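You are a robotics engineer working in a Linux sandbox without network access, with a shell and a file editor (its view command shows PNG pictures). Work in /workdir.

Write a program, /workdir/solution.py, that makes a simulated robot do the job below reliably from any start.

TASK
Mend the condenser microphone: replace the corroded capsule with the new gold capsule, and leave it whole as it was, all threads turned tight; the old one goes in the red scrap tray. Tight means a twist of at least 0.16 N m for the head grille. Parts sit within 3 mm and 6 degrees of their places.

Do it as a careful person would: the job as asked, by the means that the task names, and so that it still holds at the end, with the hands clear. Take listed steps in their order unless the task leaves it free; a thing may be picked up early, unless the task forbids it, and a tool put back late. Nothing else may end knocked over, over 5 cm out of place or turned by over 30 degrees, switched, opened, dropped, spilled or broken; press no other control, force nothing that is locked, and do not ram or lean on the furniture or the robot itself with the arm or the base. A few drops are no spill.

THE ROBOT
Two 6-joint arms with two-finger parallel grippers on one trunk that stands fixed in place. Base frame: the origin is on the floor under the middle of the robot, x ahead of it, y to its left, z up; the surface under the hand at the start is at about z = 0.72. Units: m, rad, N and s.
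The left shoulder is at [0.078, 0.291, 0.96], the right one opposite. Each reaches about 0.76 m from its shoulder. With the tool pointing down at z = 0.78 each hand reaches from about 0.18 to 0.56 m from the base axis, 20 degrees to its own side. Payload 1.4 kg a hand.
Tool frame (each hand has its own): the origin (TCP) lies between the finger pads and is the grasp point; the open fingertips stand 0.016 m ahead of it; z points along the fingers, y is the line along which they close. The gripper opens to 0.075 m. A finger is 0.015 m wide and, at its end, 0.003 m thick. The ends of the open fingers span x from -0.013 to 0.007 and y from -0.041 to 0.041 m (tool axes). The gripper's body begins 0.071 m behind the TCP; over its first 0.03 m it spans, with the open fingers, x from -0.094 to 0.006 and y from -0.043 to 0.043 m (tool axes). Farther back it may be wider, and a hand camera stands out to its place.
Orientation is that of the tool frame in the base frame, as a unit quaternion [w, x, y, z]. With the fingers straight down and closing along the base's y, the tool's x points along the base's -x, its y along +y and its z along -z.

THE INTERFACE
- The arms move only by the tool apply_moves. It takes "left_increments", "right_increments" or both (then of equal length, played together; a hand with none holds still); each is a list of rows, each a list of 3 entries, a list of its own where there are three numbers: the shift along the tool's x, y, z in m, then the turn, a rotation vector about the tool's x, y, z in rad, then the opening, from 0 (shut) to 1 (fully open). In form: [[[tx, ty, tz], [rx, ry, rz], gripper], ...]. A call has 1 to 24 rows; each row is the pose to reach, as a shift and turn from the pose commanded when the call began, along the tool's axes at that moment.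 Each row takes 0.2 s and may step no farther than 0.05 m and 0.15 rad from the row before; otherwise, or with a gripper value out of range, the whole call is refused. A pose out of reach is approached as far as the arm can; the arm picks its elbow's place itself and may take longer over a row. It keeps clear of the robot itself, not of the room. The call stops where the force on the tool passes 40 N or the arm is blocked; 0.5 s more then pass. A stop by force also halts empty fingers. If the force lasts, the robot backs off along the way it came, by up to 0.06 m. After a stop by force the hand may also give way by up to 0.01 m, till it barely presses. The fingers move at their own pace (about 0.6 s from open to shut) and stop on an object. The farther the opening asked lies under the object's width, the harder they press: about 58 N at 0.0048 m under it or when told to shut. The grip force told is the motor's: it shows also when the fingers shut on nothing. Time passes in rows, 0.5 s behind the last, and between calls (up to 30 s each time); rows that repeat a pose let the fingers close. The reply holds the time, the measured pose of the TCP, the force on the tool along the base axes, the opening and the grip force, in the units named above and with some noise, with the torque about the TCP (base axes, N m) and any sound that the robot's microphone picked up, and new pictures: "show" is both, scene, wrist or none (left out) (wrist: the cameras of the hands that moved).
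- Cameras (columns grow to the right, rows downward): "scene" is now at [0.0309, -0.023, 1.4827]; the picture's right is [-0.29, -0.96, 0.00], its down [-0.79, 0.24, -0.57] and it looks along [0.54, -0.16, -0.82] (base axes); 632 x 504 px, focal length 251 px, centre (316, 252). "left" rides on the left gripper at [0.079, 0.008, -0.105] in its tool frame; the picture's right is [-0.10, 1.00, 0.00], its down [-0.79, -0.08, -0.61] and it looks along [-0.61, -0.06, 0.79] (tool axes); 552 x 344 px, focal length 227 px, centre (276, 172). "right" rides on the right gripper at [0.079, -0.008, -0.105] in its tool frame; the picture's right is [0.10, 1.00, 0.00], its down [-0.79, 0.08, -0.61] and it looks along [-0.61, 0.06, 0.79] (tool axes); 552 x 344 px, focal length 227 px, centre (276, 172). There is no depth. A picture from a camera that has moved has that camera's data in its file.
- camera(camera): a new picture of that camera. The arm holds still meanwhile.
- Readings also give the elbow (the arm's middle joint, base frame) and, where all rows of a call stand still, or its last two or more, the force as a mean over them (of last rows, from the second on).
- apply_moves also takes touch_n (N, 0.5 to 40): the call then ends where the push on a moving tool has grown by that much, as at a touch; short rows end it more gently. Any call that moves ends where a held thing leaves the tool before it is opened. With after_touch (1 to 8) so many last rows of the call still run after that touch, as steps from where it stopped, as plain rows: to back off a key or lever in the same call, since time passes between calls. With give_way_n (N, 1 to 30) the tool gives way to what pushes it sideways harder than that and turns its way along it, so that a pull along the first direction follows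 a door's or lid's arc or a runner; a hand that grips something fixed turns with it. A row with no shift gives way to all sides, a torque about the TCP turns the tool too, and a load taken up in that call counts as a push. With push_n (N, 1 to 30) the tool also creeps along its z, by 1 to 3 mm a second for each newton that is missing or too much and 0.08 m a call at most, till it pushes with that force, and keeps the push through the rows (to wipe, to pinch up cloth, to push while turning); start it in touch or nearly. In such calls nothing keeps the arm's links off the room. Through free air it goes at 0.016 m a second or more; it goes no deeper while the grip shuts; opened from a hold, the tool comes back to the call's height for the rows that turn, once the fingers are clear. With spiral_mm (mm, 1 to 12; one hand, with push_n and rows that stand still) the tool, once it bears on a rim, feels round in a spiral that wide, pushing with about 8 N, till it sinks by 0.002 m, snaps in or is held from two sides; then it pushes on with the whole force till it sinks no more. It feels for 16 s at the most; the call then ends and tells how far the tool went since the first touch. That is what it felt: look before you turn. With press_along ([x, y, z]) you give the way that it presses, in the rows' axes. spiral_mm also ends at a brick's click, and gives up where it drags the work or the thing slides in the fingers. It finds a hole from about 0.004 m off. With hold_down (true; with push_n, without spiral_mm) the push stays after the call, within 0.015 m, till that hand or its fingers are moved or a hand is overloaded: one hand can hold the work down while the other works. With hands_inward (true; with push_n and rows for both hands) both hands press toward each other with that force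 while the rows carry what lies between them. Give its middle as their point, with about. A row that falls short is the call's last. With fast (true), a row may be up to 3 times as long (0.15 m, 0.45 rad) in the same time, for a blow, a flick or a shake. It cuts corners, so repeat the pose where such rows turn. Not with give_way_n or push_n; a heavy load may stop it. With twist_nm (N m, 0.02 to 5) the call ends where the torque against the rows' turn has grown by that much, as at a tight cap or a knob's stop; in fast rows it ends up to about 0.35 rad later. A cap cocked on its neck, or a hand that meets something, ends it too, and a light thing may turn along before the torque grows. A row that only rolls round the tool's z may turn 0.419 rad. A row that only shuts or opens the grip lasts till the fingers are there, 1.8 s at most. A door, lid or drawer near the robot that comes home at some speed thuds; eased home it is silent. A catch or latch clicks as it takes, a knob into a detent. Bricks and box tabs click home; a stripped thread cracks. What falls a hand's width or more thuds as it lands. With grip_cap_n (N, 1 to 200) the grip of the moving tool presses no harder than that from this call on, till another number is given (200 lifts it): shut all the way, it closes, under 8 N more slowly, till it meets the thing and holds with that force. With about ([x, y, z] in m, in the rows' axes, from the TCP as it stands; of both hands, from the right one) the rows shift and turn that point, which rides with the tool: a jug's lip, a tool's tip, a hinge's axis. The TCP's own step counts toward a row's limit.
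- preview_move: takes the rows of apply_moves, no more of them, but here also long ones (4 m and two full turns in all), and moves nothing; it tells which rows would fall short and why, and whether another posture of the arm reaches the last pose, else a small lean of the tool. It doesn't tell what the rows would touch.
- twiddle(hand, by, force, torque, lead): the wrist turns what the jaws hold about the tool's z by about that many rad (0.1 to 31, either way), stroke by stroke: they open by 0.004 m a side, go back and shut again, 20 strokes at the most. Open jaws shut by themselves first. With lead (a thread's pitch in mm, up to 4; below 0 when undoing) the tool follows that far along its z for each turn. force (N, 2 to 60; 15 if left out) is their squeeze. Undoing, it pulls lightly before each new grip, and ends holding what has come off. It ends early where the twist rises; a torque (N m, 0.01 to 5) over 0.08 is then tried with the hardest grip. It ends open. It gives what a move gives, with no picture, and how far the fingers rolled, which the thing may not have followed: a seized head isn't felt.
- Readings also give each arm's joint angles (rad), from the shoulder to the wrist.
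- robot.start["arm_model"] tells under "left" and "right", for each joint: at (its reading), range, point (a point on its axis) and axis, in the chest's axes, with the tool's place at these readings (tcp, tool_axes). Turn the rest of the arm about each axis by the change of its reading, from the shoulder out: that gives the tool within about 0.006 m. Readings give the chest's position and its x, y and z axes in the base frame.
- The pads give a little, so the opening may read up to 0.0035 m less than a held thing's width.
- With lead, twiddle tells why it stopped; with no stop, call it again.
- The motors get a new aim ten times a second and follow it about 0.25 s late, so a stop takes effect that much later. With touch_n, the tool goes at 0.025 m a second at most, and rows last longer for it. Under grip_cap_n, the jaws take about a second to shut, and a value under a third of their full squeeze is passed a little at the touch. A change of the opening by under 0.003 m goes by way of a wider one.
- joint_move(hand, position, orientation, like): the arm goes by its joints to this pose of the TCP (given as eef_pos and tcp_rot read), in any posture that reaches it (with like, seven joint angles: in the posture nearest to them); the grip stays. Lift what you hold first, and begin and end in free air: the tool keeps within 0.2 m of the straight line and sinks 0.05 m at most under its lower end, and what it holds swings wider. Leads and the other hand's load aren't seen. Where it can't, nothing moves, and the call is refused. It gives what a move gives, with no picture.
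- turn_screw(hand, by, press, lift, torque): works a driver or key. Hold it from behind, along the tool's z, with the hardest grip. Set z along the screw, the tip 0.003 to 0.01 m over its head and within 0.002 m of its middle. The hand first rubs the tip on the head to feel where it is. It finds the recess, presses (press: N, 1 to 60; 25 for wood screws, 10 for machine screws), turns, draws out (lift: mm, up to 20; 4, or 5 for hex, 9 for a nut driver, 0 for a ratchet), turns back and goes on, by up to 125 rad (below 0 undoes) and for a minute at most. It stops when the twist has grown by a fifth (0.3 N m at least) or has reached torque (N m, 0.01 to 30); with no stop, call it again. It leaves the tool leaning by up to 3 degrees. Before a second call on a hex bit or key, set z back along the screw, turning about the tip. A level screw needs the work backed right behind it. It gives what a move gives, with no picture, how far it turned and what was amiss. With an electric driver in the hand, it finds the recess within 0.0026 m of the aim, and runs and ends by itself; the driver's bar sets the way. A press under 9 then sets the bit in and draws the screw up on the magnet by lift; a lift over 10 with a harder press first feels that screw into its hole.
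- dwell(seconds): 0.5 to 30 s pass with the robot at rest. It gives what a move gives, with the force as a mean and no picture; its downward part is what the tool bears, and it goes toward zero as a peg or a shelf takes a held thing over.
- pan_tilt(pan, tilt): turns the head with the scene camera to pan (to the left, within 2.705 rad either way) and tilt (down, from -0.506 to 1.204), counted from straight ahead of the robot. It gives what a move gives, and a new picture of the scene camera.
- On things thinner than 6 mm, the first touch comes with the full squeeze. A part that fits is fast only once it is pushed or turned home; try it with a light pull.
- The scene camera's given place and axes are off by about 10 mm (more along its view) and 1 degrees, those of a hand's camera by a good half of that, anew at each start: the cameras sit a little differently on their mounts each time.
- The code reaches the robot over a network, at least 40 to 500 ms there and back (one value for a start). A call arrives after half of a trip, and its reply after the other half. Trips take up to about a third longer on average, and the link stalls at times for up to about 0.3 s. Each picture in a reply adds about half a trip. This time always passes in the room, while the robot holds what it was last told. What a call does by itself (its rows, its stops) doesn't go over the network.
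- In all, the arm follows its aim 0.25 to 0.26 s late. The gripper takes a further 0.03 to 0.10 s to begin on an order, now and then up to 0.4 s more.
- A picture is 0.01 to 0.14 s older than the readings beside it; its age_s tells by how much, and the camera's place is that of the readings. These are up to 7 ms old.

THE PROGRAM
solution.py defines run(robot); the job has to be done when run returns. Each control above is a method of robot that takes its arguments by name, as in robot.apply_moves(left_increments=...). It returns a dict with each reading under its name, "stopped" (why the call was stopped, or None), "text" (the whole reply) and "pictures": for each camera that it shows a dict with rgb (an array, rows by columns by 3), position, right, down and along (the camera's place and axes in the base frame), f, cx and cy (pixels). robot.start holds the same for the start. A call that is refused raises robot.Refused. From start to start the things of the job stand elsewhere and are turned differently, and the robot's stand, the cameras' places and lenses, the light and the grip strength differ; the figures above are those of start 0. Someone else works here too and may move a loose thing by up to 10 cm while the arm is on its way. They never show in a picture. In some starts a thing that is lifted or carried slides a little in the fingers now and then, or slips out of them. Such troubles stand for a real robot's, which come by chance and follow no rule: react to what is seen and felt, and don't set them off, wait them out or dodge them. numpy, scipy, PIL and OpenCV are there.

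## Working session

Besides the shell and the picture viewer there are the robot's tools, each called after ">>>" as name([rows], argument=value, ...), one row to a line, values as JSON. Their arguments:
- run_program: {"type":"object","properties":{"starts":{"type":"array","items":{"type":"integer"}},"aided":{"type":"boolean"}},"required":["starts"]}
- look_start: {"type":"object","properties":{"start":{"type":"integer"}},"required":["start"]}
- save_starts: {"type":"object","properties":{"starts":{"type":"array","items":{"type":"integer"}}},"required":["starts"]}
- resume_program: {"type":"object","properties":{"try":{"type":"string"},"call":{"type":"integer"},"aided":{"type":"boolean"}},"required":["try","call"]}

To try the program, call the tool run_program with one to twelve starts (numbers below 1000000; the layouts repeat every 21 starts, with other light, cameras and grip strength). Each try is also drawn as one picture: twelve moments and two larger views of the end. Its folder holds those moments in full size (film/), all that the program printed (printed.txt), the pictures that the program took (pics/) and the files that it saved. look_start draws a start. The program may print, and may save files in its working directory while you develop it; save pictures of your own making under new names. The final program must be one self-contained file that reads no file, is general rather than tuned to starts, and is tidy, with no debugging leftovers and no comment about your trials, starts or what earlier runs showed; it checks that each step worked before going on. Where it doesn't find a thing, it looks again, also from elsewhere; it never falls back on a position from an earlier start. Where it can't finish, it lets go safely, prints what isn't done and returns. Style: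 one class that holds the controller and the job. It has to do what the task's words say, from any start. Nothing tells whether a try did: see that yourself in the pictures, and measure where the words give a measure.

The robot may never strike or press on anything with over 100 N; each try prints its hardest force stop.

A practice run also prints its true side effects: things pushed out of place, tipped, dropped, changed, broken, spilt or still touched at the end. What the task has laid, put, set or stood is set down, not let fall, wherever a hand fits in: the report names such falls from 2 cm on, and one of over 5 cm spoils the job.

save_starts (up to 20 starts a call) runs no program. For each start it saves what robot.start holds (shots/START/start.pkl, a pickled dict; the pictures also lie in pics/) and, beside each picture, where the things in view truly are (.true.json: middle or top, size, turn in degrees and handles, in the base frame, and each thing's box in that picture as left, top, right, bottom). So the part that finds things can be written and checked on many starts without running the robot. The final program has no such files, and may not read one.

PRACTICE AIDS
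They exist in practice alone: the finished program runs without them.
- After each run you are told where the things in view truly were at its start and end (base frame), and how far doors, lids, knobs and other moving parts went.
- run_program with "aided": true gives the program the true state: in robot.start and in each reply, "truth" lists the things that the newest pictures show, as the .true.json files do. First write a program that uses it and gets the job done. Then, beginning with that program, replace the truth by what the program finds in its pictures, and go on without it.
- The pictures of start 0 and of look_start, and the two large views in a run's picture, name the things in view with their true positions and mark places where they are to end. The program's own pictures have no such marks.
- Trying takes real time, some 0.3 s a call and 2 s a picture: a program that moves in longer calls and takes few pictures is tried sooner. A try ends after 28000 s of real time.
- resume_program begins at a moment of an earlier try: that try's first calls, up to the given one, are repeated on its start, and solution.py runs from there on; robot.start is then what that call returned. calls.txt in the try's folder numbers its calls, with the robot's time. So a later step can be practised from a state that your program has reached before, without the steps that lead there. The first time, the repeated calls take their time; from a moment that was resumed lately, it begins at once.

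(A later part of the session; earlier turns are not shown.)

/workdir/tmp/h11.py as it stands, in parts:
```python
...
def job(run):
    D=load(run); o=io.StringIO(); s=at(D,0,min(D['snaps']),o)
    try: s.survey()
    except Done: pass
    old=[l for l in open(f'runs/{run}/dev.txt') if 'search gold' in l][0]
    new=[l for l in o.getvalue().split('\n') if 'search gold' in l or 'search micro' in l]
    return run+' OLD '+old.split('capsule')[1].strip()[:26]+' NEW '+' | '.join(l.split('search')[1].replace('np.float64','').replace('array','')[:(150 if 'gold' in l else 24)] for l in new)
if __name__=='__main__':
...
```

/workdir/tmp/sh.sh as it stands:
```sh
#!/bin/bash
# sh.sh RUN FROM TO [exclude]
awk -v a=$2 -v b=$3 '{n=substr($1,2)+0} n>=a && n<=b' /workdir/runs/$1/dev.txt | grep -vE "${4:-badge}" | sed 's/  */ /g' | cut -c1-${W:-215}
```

>>> run_program(starts=[141,69,139,140,143,144], aided=true)

```text
start 141: the program ran to its end; ended at 659 s after 261 calls; force stops 0; side effects: none; picture: runs/041_start141/film.png
truly, at the start (base frame, m): microphone body middle [0.542, 0.181, 0.777], turned -103.0 degrees; gold capsule middle [0.567, 0.092, 0.744], turned -96.0 degrees; head grille middle [0.542, 0.181, 0.852], turned -103.0 degrees; red scrap tray top [0.561, -0.256, 0.724], turned -69.0 degrees; capsule holder middle [0.553, 0.294, 0.729], turned -91.0 degrees; red scrap tray middle [0.561, -0.256, 0.732], turned -69.0 degrees
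truly, at the end (base frame, m): microphone body middle [0.514, 0.188, 0.777], turned -105.0 degrees; head grille middle [0.514, 0.188, 0.852], turned -53.0 degrees; corroded capsule middle [0.558, -0.259, 0.732], turned 75.0 degrees; red scrap tray top [0.561, -0.256, 0.724], turned -69.0 degrees; capsule holder middle [0.553, 0.294, 0.729], turned -91.0 degrees
Trying again: the corroded capsule is not on the microphone.
The corroded capsule is in the scrap tray.
The gold capsule is seated.
The grille is screwed back on tight.

start 69: the program ran to its end; ended at 553 s after 215 calls; force stops 0; side effects: none; picture: runs/041_start69/film.png
truly, at the start (base frame, m): microphone body middle [0.476, 0.1, 0.777], turned -58.0 degrees; gold capsule middle [0.655, 0.246, 0.744], turned 177.0 degrees; head grille middle [0.476, 0.1, 0.852], turned -58.0 degrees; red scrap tray top [0.546, -0.258, 0.724], turned -89.0 degrees; capsule holder middle [0.563, 0.27, 0.729], turned -90.0 degrees
truly, at the end (base frame, m): microphone body middle [0.477, 0.098, 0.777], turned -62.0 degrees; head grille middle [0.477, 0.098, 0.852], turned 41.0 degrees; corroded capsule middle [0.555, -0.278, 0.739], turned -2.0 degrees; red scrap tray top [0.546, -0.258, 0.724], turned -89.0 degrees; red scrap tray middle [0.546, -0.258, 0.732], turned -89.0 degrees; capsule holder middle [0.563, 0.27, 0.729], turned -90.0 degrees
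The corroded capsule is in the scrap tray.
The gold capsule is seated.
The grille is screwed back on tight.

start 139: the program ran to its end; ended at 628 s after 267 calls; force stops 0; side effects: none; picture: runs/041_start139/film.png
truly, at the start (base frame, m): microphone body middle [0.494, 0.219, 0.777], turned -44.0 degrees; gold capsule middle [0.401, 0.371, 0.744], turned 33.0 degrees; head grille middle [0.494, 0.219, 0.852], turned -44.0 degrees; red scrap tray top [0.414, 0.033, 0.724], turned 73.0 degrees; red scrap tray middle [0.414, 0.033, 0.732], turned 73.0 degrees; capsule holder middle [0.483, 0.355, 0.729], turned -107.0 degrees; yellow jack plug middle [0.608, 0.389, 0.727], turned 180.0 degrees; yellow session lead middle [0.625, 0.525, 0.723]; yellow jack plug middle [0.643, 0.389, 0.727], turned 180.0 degrees; green jack plug middle [0.675, 0.389, 0.727], turned 180.0 degrees
truly, at the end (base frame, m): microphone body middle [0.495, 0.217, 0.777], turned -47.0 degrees; head grille middle [0.495, 0.217, 0.852], turned 64.0 degrees; corroded capsule middle [0.42, 0.027, 0.732], turned -128.0 degrees; red scrap tray top [0.414, 0.034, 0.724], turned 73.0 degrees; capsule holder middle [0.483, 0.355, 0.729], turned -107.0 degrees; yellow jack plug middle [0.608, 0.389, 0.727], turned 180.0 degrees
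The corroded capsule is in the scrap tray.
The gold capsule is seated.
The grille is screwed back on tight.

start 140: the program ran to its end; ended at 982 s after 403 calls; force stops 0; side effects: none; picture: runs/041_start140/film.png
truly, at the start (base frame, m): microphone body middle [0.323, 0.179, 0.777], turned -76.0 degrees; gold capsule middle [0.43, 0.209, 0.728], turned 180.0 degrees; head grille middle [0.323, 0.179, 0.852], turned -76.0 degrees; red scrap tray top [0.454, -0.015, 0.724], turned 58.0 degrees; capsule holder middle [0.418, 0.292, 0.729], turned -96.0 degrees; red scrap tray middle [0.454, -0.015, 0.732], turned 58.0 degrees; yellow jack plug middle [0.558, 0.339, 0.727], turned 180.0 degrees; yellow jack plug middle [0.593, 0.339, 0.727], turned 180.0 degrees; green jack plug middle [0.625, 0.339, 0.727], turned 180.0 degrees; yellow session lead middle [0.575, 0.475, 0.723]
truly, at the end (base frame, m): microphone body middle [0.324, 0.178, 0.777], turned -78.0 degrees; head grille middle [0.324, 0.178, 0.852], turned 14.0 degrees; corroded capsule middle [0.448, -0.011, 0.732], turned -132.0 degrees; red scrap tray top [0.454, -0.015, 0.724], turned 58.0 degrees; capsule holder middle [0.418, 0.292, 0.729], turned -96.0 degrees; yellow jack plug middle [0.558, 0.339, 0.727], turned 180.0 degrees; yellow session lead middle [0.575, 0.475, 0.723]; yellow jack plug middle [0.593, 0.339, 0.727], turned 180.0 degrees
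Trying again: the gold capsule cannot be put down as it is held.
Trying again: the gold capsule cannot be put down as it is held.
Trying again: the gold capsule cannot be put down as it is held.
Trying again: the gold capsule is not where it was.
Trying again: the gold capsule slipped out of the fingers.
Trying again: the gold capsule is not where it was.
The corroded capsule is in the scrap tray.
The gold capsule is seated.
The grille is screwed back on tight.

start 143: the program ran to its end; ended at 962 s after 410 calls; force stops 0; side effects: none; picture: runs/041_start143/film.png
truly, at the start (base frame, m): microphone body middle [0.499, 0.104, 0.777], turned -47.0 degrees; gold capsule middle [0.502, 0.306, 0.744], turned -51.0 degrees; head grille middle [0.499, 0.104, 0.852], turned -47.0 degrees; red scrap tray top [0.505, -0.162, 0.724], turned -99.0 degrees; capsule holder middle [0.55, 0.331, 0.729], turned -95.0 degrees; red scrap tray middle [0.505, -0.162, 0.732], turned -99.0 degrees
truly, at the end (base frame, m): microphone body middle [0.499, 0.104, 0.777], turned -48.0 degrees; head grille middle [0.499, 0.104, 0.852], turned 72.0 degrees; corroded capsule middle [0.495, -0.152, 0.732], turned -125.0 degrees; red scrap tray top [0.505, -0.162, 0.724], turned -99.0 degrees; capsule holder middle [0.55, 0.331, 0.729], turned -95.0 degrees
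Trying again: the corroded capsule is not on the microphone.
Trying again: the grille does not go onto its thread.
Trying again: the grille does not go onto its thread.
The corroded capsule is in the scrap tray.
The gold capsule is seated.
The grille is screwed back on tight.

start 144: the program ran to its end; ended at 675 s after 289 calls; force stops 0; side effects: none; picture: runs/041_start144/film.png
truly, at the start (base frame, m): microphone body middle [0.501, 0.27, 0.777], turned -61.0 degrees; gold capsule middle [0.518, 0.128, 0.744], turned -14.0 degrees; head grille middle [0.501, 0.27, 0.852], turned -61.0 degrees; red scrap tray top [0.62, -0.096, 0.724], turned -72.0 degrees
truly, at the end (base frame, m): microphone body middle [0.501, 0.267, 0.777], turned -67.0 degrees; head grille middle [0.501, 0.267, 0.852], turned 73.0 degrees; corroded capsule middle [0.618, -0.056, 0.732], turned 91.0 degrees; red scrap tray top [0.62, -0.095, 0.724], turned -72.0 degrees; capsule holder middle [0.592, 0.387, 0.729], turned -98.0 degrees
Trying again: the grille slipped out of the fingers.
Trying again: the grille slipped out of the fingers.
The corroded capsule is in the scrap tray.
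The gold capsule is seated.
The grille is screwed back on tight.
```

```bash
cd /workdir; for r in runs/041_*/dev.txt; do echo -n "$r: "; awk '/plug_in/{f=1} /ADVANCE|LAY/{f=0} f&&/ hold gold/{match($0,/ t[0-9]+ d/); t=substr($0,RSTART+2,RLENGTH-4); match($0,/tilt[0-9.]+/); e=substr($0,RSTART+4,RLENGTH-4)} f&&/ lower /{printf " |t%s/e%s",t,e} f&&/ press [469]/{match($0,/press [469]/); printf " %s",substr($0,RSTART+6,1)} f&&/snap/{printf " S"}' $r; echo; done; for r in 139 140 143 144; do echo "#### $r"; grep -E "SURVEY|ADVANCE|!!|plan |LAY|LAID|END" runs/041_start$r/dev.txt | cut -c1-180 | sed "s/('micr', 'table', False), //; s/np.float64//g; s/array//g"; done
```

```text
runs/041_start139/dev.txt:  |t1/e0.6 4 S 6
runs/041_start140/dev.txt:  |t1/e2.2 S 4 |t2/e1.4 S 4 |t3/e0.9 4 6 9 |t4/e1.4 4 S 6
runs/041_start141/dev.txt:  |t5/e0.5 4 6 9 |t1/e4.5 4 S 6
runs/041_start143/dev.txt:  |t1/e0.7 S 4
runs/041_start144/dev.txt:  |t1/e0.8 4 S 6
runs/041_start69/dev.txt:  |t2/e0.5 S 4
#### 139
[14 t=43] SURVEY 0.7155472534481807 mic T[0.494, 0.219, 0.777] y-44.0 t0 d[-5.8 -2.2 -5. ] yaw-0 tilt1.1 gold [0.395  0.3668 0.7479] tray [0.408  0.032  0.7155] cpu 9
[14 t=43] == ADVANCE [('gril', 'thread', False), ('corr', 'mic', False), ('gold', 'table', False)] cpu 9
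[56 t=152] == ADVANCE [('gril', 'hand', False), ('corr', 'mic', False), ('gold', 'table', False)] cpu 10
[65 t=170] == ADVANCE [('gril', 'table', False), ('corr', 'mic', False), ('gold', 'table', False)] cpu 11
[65 t=170] plan left corroded capsule in_tray ((0.79), ([-0.002,  0.   ,  0.004]), ([-0.05,  0.  , -1.  ])) 0.2s
[87 t=220] == LAY
[87 t=220] plan left gold capsule lay None 1.2s
[87 t=220] plan left gold capsule lay ((1.73), ([-0.002,  0.   ,  0.004]), ([-0.34,  0.  , -0.94])) 0.1s
[105 t=263] LAID [0.3525 0.2803 0.7504] axis [ 0. -0.  1.]
[105 t=263] == LAY
[105 t=263] plan left gold capsule lay None 1.2s
[105 t=263] plan left gold capsule lay ((1.3), ([-0.002,  0.   ,  0.004]), ([-0.34,  0.  , -0.94])) 0.0s
[123 t=298] LAID [0.3548 0.28   0.7498] axis [ 0. -0.  1.]
[123 t=298] == LAY
[123 t=298] plan left gold capsule lay None 1.2s
[123 t=298] plan left gold capsule lay ((1.3), ([-0.002,  0.   ,  0.004]), ([-0.34,  0.  , -0.94])) 0.1s
[141 t=332] LAID [0.3558 0.2808 0.7498] axis [0. 0. 1.]
[141 t=332] == LAY
[141 t=332] plan left gold capsule lay None 1.1s
[141 t=332] plan left gold capsule lay ((1.3), ([-0.002,  0.   ,  0.004]), ([-0.34,  0.  , -0.94])) 0.1s
[160 t=368] LAID [0.3536 0.2802 0.7504] axis [0. 0. 1.]
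[160 t=368] == ADVANCE [('gril', 'table', False), ('corr', 'tray', True), ('gold', 'table', False)] cpu 23
[160 t=368] plan left gold capsule in_socket ((0.62), ([-0.002,  0.   ,  0.004]), ([-0.2 ,  0.  , -0.98])) 0.1s
[185 t=427] == ADVANCE [('gril', 'table', False), ('corr', 'tray', True), ('gold', 'mic', np.True_)] cpu 26
[185 t=427] plan left grille on_boss ((0.67), ([-0.044,  0.   , -0.009]), ([ 0.,  0., -1.])) 0.2s
[220 t=519] == ADVANCE [('gril', 'thread', False), ('corr', 'tray', True), ('gold', 'mic', np.True_)] cpu 30
[267 t=628] END cpu 31
#### 140
[14 t=42] SURVEY 0.7208626740856372 mic T[0.323, 0.179, 0.777] y-76.0 t0 d[-13.7  -5.5   0.4] yaw-0 tilt0.8 gold [0.4126 0.1958 0.7284] tray [ 0.436  -0.02    0.7209] cpu 11
[14 t=42] == ADVANCE [('gril', 'thread', False), ('corr', 'mic', False), ('gold', 'table', False)] cpu 11
[55 t=155] == ADVANCE [('gril', 'hand', False), ('corr', 'mic', False), ('gold', 'table', False)] cpu 12
[64 t=172] == ADVANCE [('gril', 'table', False), ('corr', 'mic', False), ('gold', 'table', False)] cpu 13
[64 t=172] plan left corroded capsule in_tray ((0.81), ([-0.002,  0.   ,  0.004]), ([ 0.1,  0. , -1. ])) 0.1s
[81 t=205] == LAY
[81 t=205] plan left gold capsule lay ((3.42), ([-0.0001,  0.    ,  0.0117]), ([-0.94,  0.  ,  0.33])) 0.1s
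[99 t=242] LAID [0.4545 0.1636 0.7269] axis [ 0.77 -0.62 -0.15]
[99 t=242] == LAY
[99 t=242] plan left gold capsule lay ((3.64), ([-0.   ,  0.   ,  0.011]), ([-0.98, -0.  ,  0.2 ])) 0.1s
[112 t=271] == ADVANCE [('gril', 'table', False), ('corr', 'tray', True), ('gold', 'hand', False)] cpu 17
[120 t=286] == LAY
[120 t=286] plan left gold capsule lay ((3.03), ([-0.   ,  0.   ,  0.011]), ([-0.99, -0.  ,  0.16])) 0.1s
[131 t=309] == ADVANCE [('gril', 'table', False), ('corr', 'tray', True), ('gold', 'hand', False)] cpu 18
[139 t=323] == LAY
[139 t=323] plan left gold capsule lay ((2.72), ([-0.   , -0.   ,  0.011]), ([-0.99, -0.  ,  0.17])) 0.1s
[151 t=352] == ADVANCE [('gril', 'table', False), ('corr', 'tray', True), ('gold', 'hand', False)] cpu 20
[159 t=366] == ADVANCE [('gril', 'table', False), ('corr', 'tray', True), ('gold', 'table', False)] cpu 21
[159 t=366] plan left gold capsule in_socket ((11.36), ([0.0001, 0.    , 0.0114]), ([-0.97, -0.22, -0.13])) 1.6s
[159 t=366] plan right gold capsule in_socket None 0.6s
[183 t=429] == ADVANCE [('gril', 'table', False), ('corr', 'tray', True), ('gold', 'table', False)] cpu 24
[183 t=429] plan left gold capsule in_socket ((9.19), ([ 0.0001, -0.    ,  0.0114]), ([-1.  , -0.01, -0.08])) 1.7s
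[183 t=429] plan right gold capsule in_socket None 0.8s
[190 t=450] !! Setback the gold capsule is not where it was
[192 t=458] == ADVANCE [('gril', 'table', False), ('corr', 'tray', True), ('gold', 'table', False)] cpu 28
[192 t=458] plan left gold capsule in_socket ((8.37), ([0.0008, 0.    , 0.0128]), ([ 0.77, -0.22, -0.61])) 0.8s
[192 t=458] plan right gold capsule in_socket None 0.7s
[204 t=492] !! Setback the gold capsule slipped out of the fingers
[208 t=504] == ADVANCE [('gril', 'table', False), ('corr', 'tray', True), ('gold', 'lost', False)] cpu 30
[216 t=522] plan left gold capsule in_socket ((8.98), ([ 0.0008, -0.    ,  0.0128]), ([ 0.77, -0.22, -0.6 ])) 0.6s
[216 t=522] plan right gold capsule in_socket None 0.6s
[224 t=549] !! Setback the gold capsule is not where it was
[226 t=557] == ADVANCE [('gril', 'table', False), ('corr', 'tray', True), ('gold', 'lost', False)] cpu 39
[234 t=575] plan left gold capsule in_socket ((9.74), ([ 0.0001, -0.    ,  0.0114]), ([-0.99, -0.  , -0.12])) 0.9s
[234 t=575] plan right gold capsule in_socket None 0.7s
[263 t=664] == ADVANCE [('gril', 'table', False), ('corr', 'tray', True), ('gold', 'mic', np.False_)] cpu 48
[263 t=664] plan left gold capsule in_socket ((0.9), ([-0.002,  0.   ,  0.004]), ([-0.2 ,  0.  , -0.98])) 0.1s
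[282 t=706] == ADVANCE [('gril', 'table', False), ('corr', 'tray', True), ('gold', 'mic', np.False_)] cpu 51
[282 t=706] plan left gold capsule in_socket ((0.7), ([-0.002,  0.   ,  0.004]), ([-0.2 ,  0.  , -0.98])) 0.1s
[318 t=789] == ADVANCE [('gril', 'table', False), ('corr', 'tray', True), ('gold', 'mic', np.True_)] cpu 55
[318 t=789] plan left grille on_boss ((0.63), ([-0.044,  0.   , -0.009]), ([ 0.,  0., -1.])) 0.1s
[351 t=867] == ADVANCE [('gril', 'thread', False), ('corr', 'tray', True), ('gold', 'mic', np.True_)] cpu 58
[403 t=982] END cpu 59
#### 143
[14 t=44] SURVEY 0.7133147963171024 mic T[0.499, 0.104, 0.777] y-47.0 t0 d[10.2 -3.7 -7.2] yaw0 tilt1.0 gold [0.5117 0.3035 0.7462] tray [ 0.516  -0.164   0.7133] cpu 10
[14 t=44] == ADVANCE [('gril', 'thread', False), ('corr', 'mic', False), ('gold', 'table', False)] cpu 10
[59 t=169] !! Setback the corroded capsule is not on the microphone
[60 t=172] == ADVANCE [('gril', 'hand', False), ('corr', 'lost', False), ('gold', 'table', False)] cpu 11
[69 t=190] == ADVANCE [('gril', 'table', False), ('corr', 'lost', False), ('gold', 'table', False)] cpu 13
[77 t=209] plan left corroded capsule in_tray ((1.25), ([-0.002,  0.   ,  0.004]), ([-0.2 ,  0.  , -0.98])) 0.3s
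[97 t=256] == LAY
[97 t=256] plan left gold capsule lay None 1.0s
[97 t=256] plan left gold capsule lay ((1.56), ([-0.002,  0.   ,  0.004]), ([-0.32, -0.39, -0.87])) 0.1s
[115 t=300] LAID [0.3958 0.2792 0.7477] axis [0. 0. 1.]
[115 t=300] == LAY
[115 t=300] plan left gold capsule lay None 1.1s
[115 t=300] plan left gold capsule lay ((0.52), ([-0.002,  0.   ,  0.004]), ([-0.34,  0.  , -0.94])) 0.0s
[132 t=333] LAID [0.3966 0.2791 0.7482] axis [ 0. -0.  1.]
[132 t=333] == LAY
[132 t=333] plan left gold capsule lay None 1.3s
[132 t=333] plan left gold capsule lay ((0.52), ([-0.002,  0.   ,  0.004]), ([-0.34,  0.  , -0.94])) 0.0s
[149 t=368] LAID [0.3959 0.282  0.7479] axis [0. 0. 1.]
[149 t=368] == LAY
[149 t=368] plan left gold capsule lay None 2.9s
[149 t=368] plan left gold capsule lay ((0.52), ([-0.002,  0.   ,  0.004]), ([-0.34,  0.  , -0.94])) 0.2s
[166 t=403] LAID [0.3952 0.2809 0.7479] axis [ 0. -0.  1.]
[166 t=403] == ADVANCE [('gril', 'table', False), ('corr', 'tray', True), ('gold', 'table', False)] cpu 28
[166 t=403] plan left gold capsule in_socket ((0.71), ([-0.002,  0.   ,  0.004]), ([-0.2 ,  0.  , -0.98])) 0.1s
[186 t=448] == ADVANCE [('gril', 'table', False), ('corr', 'tray', True), ('gold', 'mic', np.True_)] cpu 31
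[186 t=448] plan left grille on_boss ((0.76), ([-0.044,  0.   , -0.009]), ([ 0.,  0., -1.])) 0.1s
[251 t=598] !! Setback the grille does not go onto its thread
[252 t=601] == ADVANCE [('gril', 'hand', False), ('corr', 'tray', True), ('gold', 'mic', np.True_)] cpu 34
[261 t=619] == ADVANCE [('gril', 'table', False), ('corr', 'tray', True), ('gold', 'mic', np.True_)] cpu 36
[261 t=619] plan left grille on_boss ((0.73), ([-0.044,  0.   , -0.009]), ([ 0.,  0., -1.])) 0.1s
[326 t=768] !! Setback the grille does not go onto its thread
[328 t=772] == ADVANCE [('gril', 'hand', False), ('corr', 'tray', True), ('gold', 'mic', np.True_)] cpu 40
[337 t=791] == ADVANCE [('gril', 'table', False), ('corr', 'tray', True), ('gold', 'mic', np.True_)] cpu 41
[337 t=791] plan left grille on_boss ((0.74), ([-0.044,  0.   , -0.009]), ([ 0.,  0., -1.])) 0.1s
[362 t=843] == ADVANCE [('gril', 'thread', False), ('corr', 'tray', True), ('gold', 'mic', np.True_)] cpu 43
[410 t=962] END cpu 44
#### 144
[14 t=43] SURVEY 0.7181289993047751 mic T[0.501, 0.27, 0.777] y-61.0 t0 d[-18.2  -0.9  -2.4] yaw0 tilt1.0 gold [0.4986 0.1265 0.7495] tray [ 0.596  -0.092   0.7181] cpu 8
[14 t=43] == ADVANCE [('gril', 'thread', False), ('corr', 'mic', False), ('gold', 'table', False)] cpu 8
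[54 t=147] !! Setback the grille slipped out of the fingers
[57 t=155] == ADVANCE [('gril', 'lost', False), ('corr', 'mic', False), ('gold', 'table', False)] cpu 9
[59 t=157] plan left grille aside ((1.59), ([-0.008,  0.   ,  0.004]), ([-0.3 ,  0.  , -0.96])) 2.9s
[76 t=196] == ADVANCE [('gril', 'table', False), ('corr', 'mic', False), ('gold', 'table', False)] cpu 16
[76 t=196] plan left corroded capsule in_tray ((2.78), ([-0.002,  0.   ,  0.004]), ([-0.2 ,  0.  , -0.98])) 3.2s
[76 t=196] plan right corroded capsule in_tray ((3.08), ([-0.002,  0.   ,  0.004]), ([-0.93, -0.2 , -0.31])) 0.6s
[96 t=243] == LAY
[96 t=243] plan left gold capsule lay None 1.1s
[96 t=243] plan left gold capsule lay ((0.72), ([-0.002,  0.   ,  0.004]), ([-0.2 ,  0.  , -0.98])) 0.0s
[117 t=295] LAID [0.3952 0.1418 0.752 ] axis [ 0. -0.  1.]
[117 t=295] == LAY
[117 t=295] plan left gold capsule lay None 0.0s
[117 t=295] plan left gold capsule lay ((0.07), ([-0.002,  0.   ,  0.004]), ([-0.34,  0.  , -0.94])) 0.0s
[134 t=325] LAID [0.3954 0.142  0.7519] axis [ 0. -0.  1.]
[134 t=325] == LAY
[134 t=325] plan left gold capsule lay None 0.0s
[134 t=325] plan left gold capsule lay ((0.07), ([-0.002,  0.   ,  0.004]), ([-0.34,  0.  , -0.94])) 0.0s
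[151 t=355] LAID [0.3954 0.142  0.7518] axis [0. 0. 1.]
[151 t=355] == LAY
[151 t=355] plan left gold capsule lay None 0.1s
[151 t=355] plan left gold capsule lay ((0.07), ([-0.002,  0.   ,  0.004]), ([-0.34,  0.  , -0.94])) 0.0s
[168 t=386] LAID [0.396  0.143  0.7516] axis [0. 0. 1.]
[168 t=386] == ADVANCE [('gril', 'table', False), ('corr', 'tray', True), ('gold', 'table', False)] cpu 28
[168 t=386] plan left gold capsule in_socket ((0.43), ([-0.002,  0.   ,  0.004]), ([-0.34,  0.  , -0.94])) 0.1s
[195 t=454] == ADVANCE [('gril', 'table', False), ('corr', 'tray', True), ('gold', 'mic', np.True_)] cpu 31
[195 t=454] plan left grille on_boss ((0.66), ([-0.044,  0.   , -0.009]), ([ 0.,  0., -1.])) 0.2s
[204 t=478] !! Setback the grille slipped out of the fingers
[208 t=489] == ADVANCE [('gril', 'lost', False), ('corr', 'tray', True), ('gold', 'mic', np.True_)] cpu 31
[210 t=492] plan left grille on_boss ((0.69), ([-0.044,  0.   , -0.009]), ([ 0.,  0., -1.])) 0.1s
[240 t=564] == ADVANCE [('gril', 'thread', False), ('corr', 'tray', True), ('gold', 'mic', np.True_)] cpu 38
[289 t=675] END cpu 39
```

```bash
cd /workdir; tmp/sh.sh 041_start143 186 252 "badge|come_down|settle| go |press 2" | sed 's/ dq \[[^]]*\]//; s/ w 0.*//' | cut -c1-175; echo ......; tmp/sh.sh 041_start143 337 362 "badge|come_down|settle| go |press 2" | sed 's/ dq \[[^]]*\]//; s/ w 0.*//' | cut -c1-175
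```

```text
[186 t=448] track microphone True sup 0.93 moved [-0.5 -0.5 0.6] T[0.499, 0.105, 0.777] y-46.0 t0 d[10. -2.8 -4.4] yaw0 tilt0.4
[186 t=448] rider gold capsule True sup 0.84 rel [ 0.1 0.1 137.8] T[0.499, 0.105, 0.85] y-46.0 t0 d[10.6 -2.8 -3.6] yaw135 tilt1.0
[186 t=448] == ADVANCE [('micr', 'table', False), ('gril', 'table', False), ('corr', 'tray', True), ('gold', 'mic', np.True_)] cpu 31
[186 t=448] plan left grille on_boss (np.float64(0.76), array([-0.044, 0. , -0.009]), array([ 0., 0., -1.])) 0.1s
[186 t=448] pick left grille 
[188 t=453] track grille True sup 0.75 moved [ 0.8 -1.6 -1.1] T[0.351, 0.146, 0.753] y57.0 t0 d[ 7.5 -2.6 -2.9] yaw-0 tilt0.7
[190 t=457] track grille True sup 0.80 moved [-0. 0.5 -0.9] T[0.351, 0.146, 0.753] y57.0 t0 d[ 7.5 -2.1 -3.8] yaw-0 tilt0.8
[192 t=463] track grille True sup 0.78 moved [ 0.9 0.7 -0.3] T[0.351, 0.146, 0.753] y57.0 t0 d[ 8.4 -1.5 -4.1] yaw-0 tilt1.0
[193 t=466] grasp grille p [0.3182 0.1605 0.7401] z [-0.017 0.002 -1. ] roll 0.108 F [0.2, 0.9, -0.1]
[194 t=469] lift 0.075 p [0.3189 0.1603 0.8148] z [-0.018 0.003 -1. ] roll 0.106 F [1.0, 0.3, -2.4]
[195 t=470] hold grille sup 0.74 [-43.9 0.6 -8.7] up [-0.017 -0.003 -1. ] T[0.353, 0.145, 0.824] y57.0 t3 d[ 6.7 -1.3 -1.3] yaw-0 tilt2.0
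[195 t=470] put_on left 
[195 t=470] approach_mic left 0.075 0.105
[197 t=476] hold grille sup 0.74 [-43.9 0.4 -8.7] up [-0.017 -0.002 -1. ] T[0.498, 0.099, 0.938] y57.0 t3 d[ 9.5 -0. -1.6] yaw0 tilt4.3
[197 t=476] track microphone True sup 0.67 moved [ 0.3 0.1 -0.3] T[0.499, 0.105, 0.777] y-46.0 t0 d[10.3 -2.7 -4.7] yaw0 tilt0.5
[198 t=479] enter left 0.105
[200 t=485] hold grille sup 0.71 [-43.9 0.5 -8.7] up [-0.019 -0.005 -1. ] T[0.502, 0.102, 0.864] y57.0 t1 d[ 8.6 -0.8 -1.4] yaw-0 tilt0.3
[200 t=485] track microphone True sup 0.89 moved [ 0.3 -1.2 -0.7] T[0.499, 0.105, 0.777] y-46.0 t0 d[10.5 -3.5 -5.4] yaw-0 tilt0.4
[201 t=490] trim 0.105 foot [ 2.3 -0.8 114.2] miss [-0.01 0.27] p [0.4714 0.1174 0.8526] z [ 0.027 -0.014 -1. ] roll 0.042 F [0.6, -0.8, -0.7]
[202 t=493] lower 0.0152 foot [ -0.6 0.4 106. ] p [0.4689 0.1183 0.8454] z [ 0.008 -0.004 -1. ] roll 0.042 F [-2.1, 1.1, 2.9]
[203 t=494] press 5 foot [ -0.4 0.5 105.6] p [0.4691 0.1184 0.845 ] z [ 0.006 -0.003 -1. ] roll 0.042 F [-7.3, 3.2, 4.1]
[205 t=502] wiggle foot [ -0.5 0.4 105.8] p [0.469 0.1183 0.8452] z [ 0.006 -0.003 -1. ] roll 0.042 F [-5.7, 2.5, 2.5]
[206 t=503] press 5 foot [ -0.4 0.4 105.6] p [0.4691 0.1183 0.845 ] z [ 0.006 -0.003 -1. ] roll 0.042 F [-7.4, 3.6, 4.8]
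[207 t=505] press 5 foot [ -0.4 0.4 105.5] p [0.4691 0.1183 0.8449] z [ 0.006 -0.003 -1. ] roll 0.042 F [-7.3, 2.6, 4.0]
[208 t=508] screw -1.4566 p [0.5217 0.1436 0.8438] z [ 0.002 0.001 -1. ] roll -1.424 F [-2.6, 2.0, 4.2]
[214 t=515] comes_free 4.5 True p [0.5181 0.1453 0.8566] z [ 0.001 0. -1. ] roll -1.433 F [6.4, -2.2, -1.3]
[215 t=518] enter left 0.105
[217 t=524] hold grille sup 0.71 [-44.4 0.5 -10.9] up [-0.015 -0.003 -1. ] T[0.503, 0.103, 0.864] y58.0 t1 d[ 8. -1.5 -2. ] yaw0 tilt1.0
[217 t=524] track microphone True sup 0.90 moved [-0.5 0. 0.1] T[0.499, 0.105, 0.777] y-46.0 t0 d[10. -3.5 -5.3] yaw-0 tilt0.5
[217 t=524] trim 0.105 foot [ 2.3 -0.9 113.1] miss [0.2 0.11] p [0.4705 0.1176 0.8495] z [ 0.023 -0.022 -1. ] roll 0.043 F [-1.2, 0.1, -2.8]
[218 t=526] lower 0.0141 foot [ 0.3 0.2 106.2] p [0.4687 0.1185 0.8433] z [ 0.008 -0.013 -1. ] roll 0.044 F [-4.6, 1.0, 1.2]
[219 t=528] press 5 foot [ 0.5 0.4 105.9] p [0.4689 0.1187 0.843 ] z [ 0.009 -0.013 -1. ] roll 0.043 F [-3.1, 1.7, 4.4]
[221 t=535] wiggle foot [ 0.5 0.1 106.2] p [0.469 0.1183 0.8433] z [ 0.008 -0.012 -1. ] roll 0.044 F [-7.1, 3.1, 0.9]
[222 t=537] press 5 foot [ 0.5 0.6 106. ] p [0.469 0.1189 0.8431] z [ 0.008 -0.013 -1. ] roll 0.042 F [-3.2, 0.6, 5.2]
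[223 t=539] press 5 foot [ 0.3 0. 106. ] p [0.4688 0.1183 0.8431] z [ 0.008 -0.013 -1. ] roll 0.044 F [-1.6, 0.3, 5.4]
[224 t=542] screw -1.4575 p [0.521 0.144 0.843] z [ 0.004 -0.013 -1. ] roll -1.41 F [-6.6, 3.0, 3.5]
[231 t=550] comes_free 4.5 True p [0.5172 0.1459 0.8596] z [ 0.005 -0.014 -1. ] roll -1.42 F [2.1, -0.9, -2.8]
[232 t=553] enter left 0.105
[235 t=564] hold grille sup 0.74 [-44.9 0.4 -10.1] up [-0.021 -0.003 -1. ] T[0.504, 0.102, 0.867] y58.0 t1 d[ 7.9 -1.3 -1.8] yaw-0 tilt0.8
[235 t=564] track microphone True sup 0.90 moved [ 0.1 -0.2 -0. ] T[0.499, 0.105, 0.777] y-46.0 t0 d[10.1 -3.8 -5.3] yaw-0 tilt0.4
[236 t=570] trim 0.105 foot [ 2.9 -1. 115.4] miss [0.22 0.18] p [0.4709 0.1173 0.8525] z [ 0.024 -0.02 -1. ] roll 0.044 F [-1.1, 0.5, -0.3]
[237 t=572] lower 0.0164 foot [ 0.4 1. 105.6] p [0.4687 0.1191 0.8437] z [ 0.004 -0.01 -1. ] roll 0.043 F [-2.7, 1.6, 4.0]
[238 t=574] press 5 foot [ 0.6 1. 105.5] p [0.4689 0.119 0.8435] z [ 0.005 -0.01 -1. ] roll 0.044 F [-4.3, 1.6, 5.8]
[240 t=581] wiggle foot [ 0.7 1.2 105.7] p [0.4691 0.1192 0.8437] z [ 0.004 -0.009 -1. ] roll 0.044 F [-3.9, 1.5, 3.7]
[241 t=583] press 5 foot [ 0.6 1. 105.3] p [0.469 0.1191 0.8434] z [ 0.005 -0.009 -1. ] roll 0.044 F [-4.0, 1.8, 6.1]
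[242 t=584] press 5 foot [ 0.6 1. 105.3] p [0.469 0.1191 0.8433] z [ 0.004 -0.009 -1. ] roll 0.044 F [-3.9, 0.9, 6.3]
[243 t=588] screw -1.4543 p [0.5219 0.1442 0.8434] z [ 0.002 -0.01 -1. ] roll -1.426 F [-6.3, 3.5, 5.1]
[250 t=595] comes_free 4.5 True p [0.5163 0.1474 0.8543] z [-0.012 -0.004 -1. ] roll -1.433 F [4.3, -2.0, -1.9]
[251 t=598] retreat
[252 t=601] lift 0.0549 False p [0.4586 0.1249 0.9033] z [-0.008 -0.008 -1. ] roll 0.012 F [3.4, -0.9, -0.5]
[252 t=601] == ADVANCE [('micr', 'table', False), ('gril', 'hand', False), ('corr', 'tray', True), ('gold', 'mic', np.True_)] cpu 34
[252 t=601] set_down left 
......
[337 t=791] track grille True sup 0.73 moved [-3.3 3.8 2.4] T[0.371, 0.2, 0.753] y63.0 t0 d[ 9. -1. -4.2] yaw0 tilt0.6
[337 t=791] == ADVANCE [('micr', 'table', False), ('gril', 'table', False), ('corr', 'tray', True), ('gold', 'mic', np.True_)] cpu 41
[337 t=791] plan left grille on_boss (np.float64(0.74), array([-0.044, 0. , -0.009]), array([ 0., 0., -1.])) 0.1s
[337 t=791] pick left grille 
[339 t=794] track grille True sup 0.77 moved [-1.7 0.1 1.2] T[0.371, 0.2, 0.753] y63.0 t0 d[ 7.3 -0.9 -3.1] yaw0 tilt0.9
[341 t=798] track grille True sup 0.83 moved [ 1. -0.9 -1.2] T[0.371, 0.2, 0.753] y63.0 t0 d[ 8.3 -1.8 -4.3] yaw0 tilt1.0
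[342 t=801] grasp grille p [0.3375 0.2153 0.7423] z [-0.015 -0.005 -1. ] roll -0.063 F [-0.2, 0.1, 1.4]
[343 t=804] lift 0.075 p [0.3379 0.2159 0.8169] z [-0.015 -0.006 -1. ] roll -0.065 F [0.3, 1.3, -0.8]
[344 t=804] hold grille sup 0.72 [-45.3 0.5 -7.2] up [-0. -0.018 -1. ] T[0.371, 0.201, 0.828] y63.0 t0 d[ 9.1 -1.9 -4.5] yaw0 tilt0.7
[344 t=804] put_on left 
[344 t=804] approach_mic left 0.075 0.105
[346 t=810] hold grille sup 0.72 [-45.2 0.4 -7.4] up [-0. -0.01 -1. ] T[0.501, 0.112, 0.941] y74.0 t6 d[10.6 -4.4 -4.6] yaw11 tilt5.2
[346 t=810] track microphone True sup 0.64 moved [-1.2 -2.3 -0.4] T[0.499, 0.104, 0.777] y-46.0 t0 d[ 9.6 -4.4 -5.5] yaw-0 tilt0.8
[347 t=813] enter left 0.105
[349 t=819] hold grille sup 0.68 [-45.2 0.5 -7.2] up [-0.004 -0.011 -1. ] T[0.5, 0.103, 0.866] y74.0 t1 d[10.1 -3. -4.7] yaw11 tilt0.6
[349 t=819] track microphone True sup 0.90 moved [1. 1.8 0.1] T[0.499, 0.104, 0.777] y-46.0 t0 d[10.3 -2.7 -5.3] yaw-0 tilt0.5
[350 t=825] trim 0.105 foot [ 2.4 -1.1 113.1] miss [ 0.31 -0.09] p [0.4675 0.109 0.8538] z [ 0.008 -0.018 -1. ] roll 0.238 F [0.9, 0.1, -0.9]
[351 t=827] lower 0.0141 foot [ -0.5 0.8 102.5] p [0.4652 0.1105 0.8443] z [-0.015 -0.007 -1. ] roll 0.237 F [-6.7, 3.9, 0.3]
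[352 t=829] press 5 foot [ -0.2 1. 102.1] p [0.4654 0.1107 0.8438] z [-0.014 -0.006 -1. ] roll 0.237 F [-5.4, 2.2, 4.5]
[353 t=831] press 5 foot [ -0.3 0.6 102.1] p [0.4653 0.1104 0.8438] z [-0.013 -0.005 -1. ] roll 0.238 F [-4.8, 2.4, 6.2]
[354 t=834] screw -1.2606 p [0.5121 0.146 0.8427] z [-0.014 -0.005 -1. ] roll -1.213 F [-4.4, 3.6, 4.1]
[360 t=841] comes_free 4.5 False p [0.5129 0.1461 0.8435] z [-0.013 -0.006 -1. ] roll -1.232 F [0.9, 0.9, -3.0]
[362 t=843] let_go thread 0.075 p [0.5131 0.1467 0.8435] z [-0.015 -0.007 -1. ] roll -1.234 F [-3.2, 1.2, -0.7]
[362 t=843] == ADVANCE [('micr', 'table', False), ('gril', 'thread', False), ('corr', 'tray', True), ('gold', 'mic', np.True_)] cpu 43
[362 t=843] screw_down
[362 t=843] straddle left
```

```bash
cd /workdir && ls sol dev && wc -l sol/* && cat dev/final.sh && md5sum solution.py tmp/final_v8.py && diff -r sol tmp/sol_v9c && echo same
```

```text
dev:
apex.py
ba.py
base.py
base2.py
crop.py
data.py
devkit.py
devkit_old.py
dims.py
e1.py
e2.py
e3.py
e4.py
e5.py
errfit.py
final.sh
job.py
kin.py
load.py
mk.sh
mont.py
plat.py
reach.py
replay.py
res.py
sv.py
tcal.py
viz.py
x1.py
x10.py
x11.py
x12.py
x13.py
x2.py
x3.py
x4.py
x5.py
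x6.py
x7.py
x8.py
x9.py

sol:
00_head.py
10_kin.py
20_motion.py
30_calib.py
40_fit.py
50_find.py
60_plan.py
70_job.py
   163 sol/00_head.py
    87 sol/10_kin.py
   140 sol/20_motion.py
   157 sol/30_calib.py
   175 sol/40_fit.py
   311 sol/50_find.py
   298 sol/60_plan.py
   504 sol/70_job.py
  1835 total
#!/bin/bash
cd /workdir; { cat sol/*.py; printf '\n\ndef run(robot):\n    MicrophoneMender(robot).mend()\n'; } > solution.py
python -c "import ast;ast.parse(open('solution.py').read())"
da923ea2dd994a36aeba00738be3ff25  solution.py
0ab8a8e41d772177182442a6c22c151e  tmp/final_v8.py
same
```

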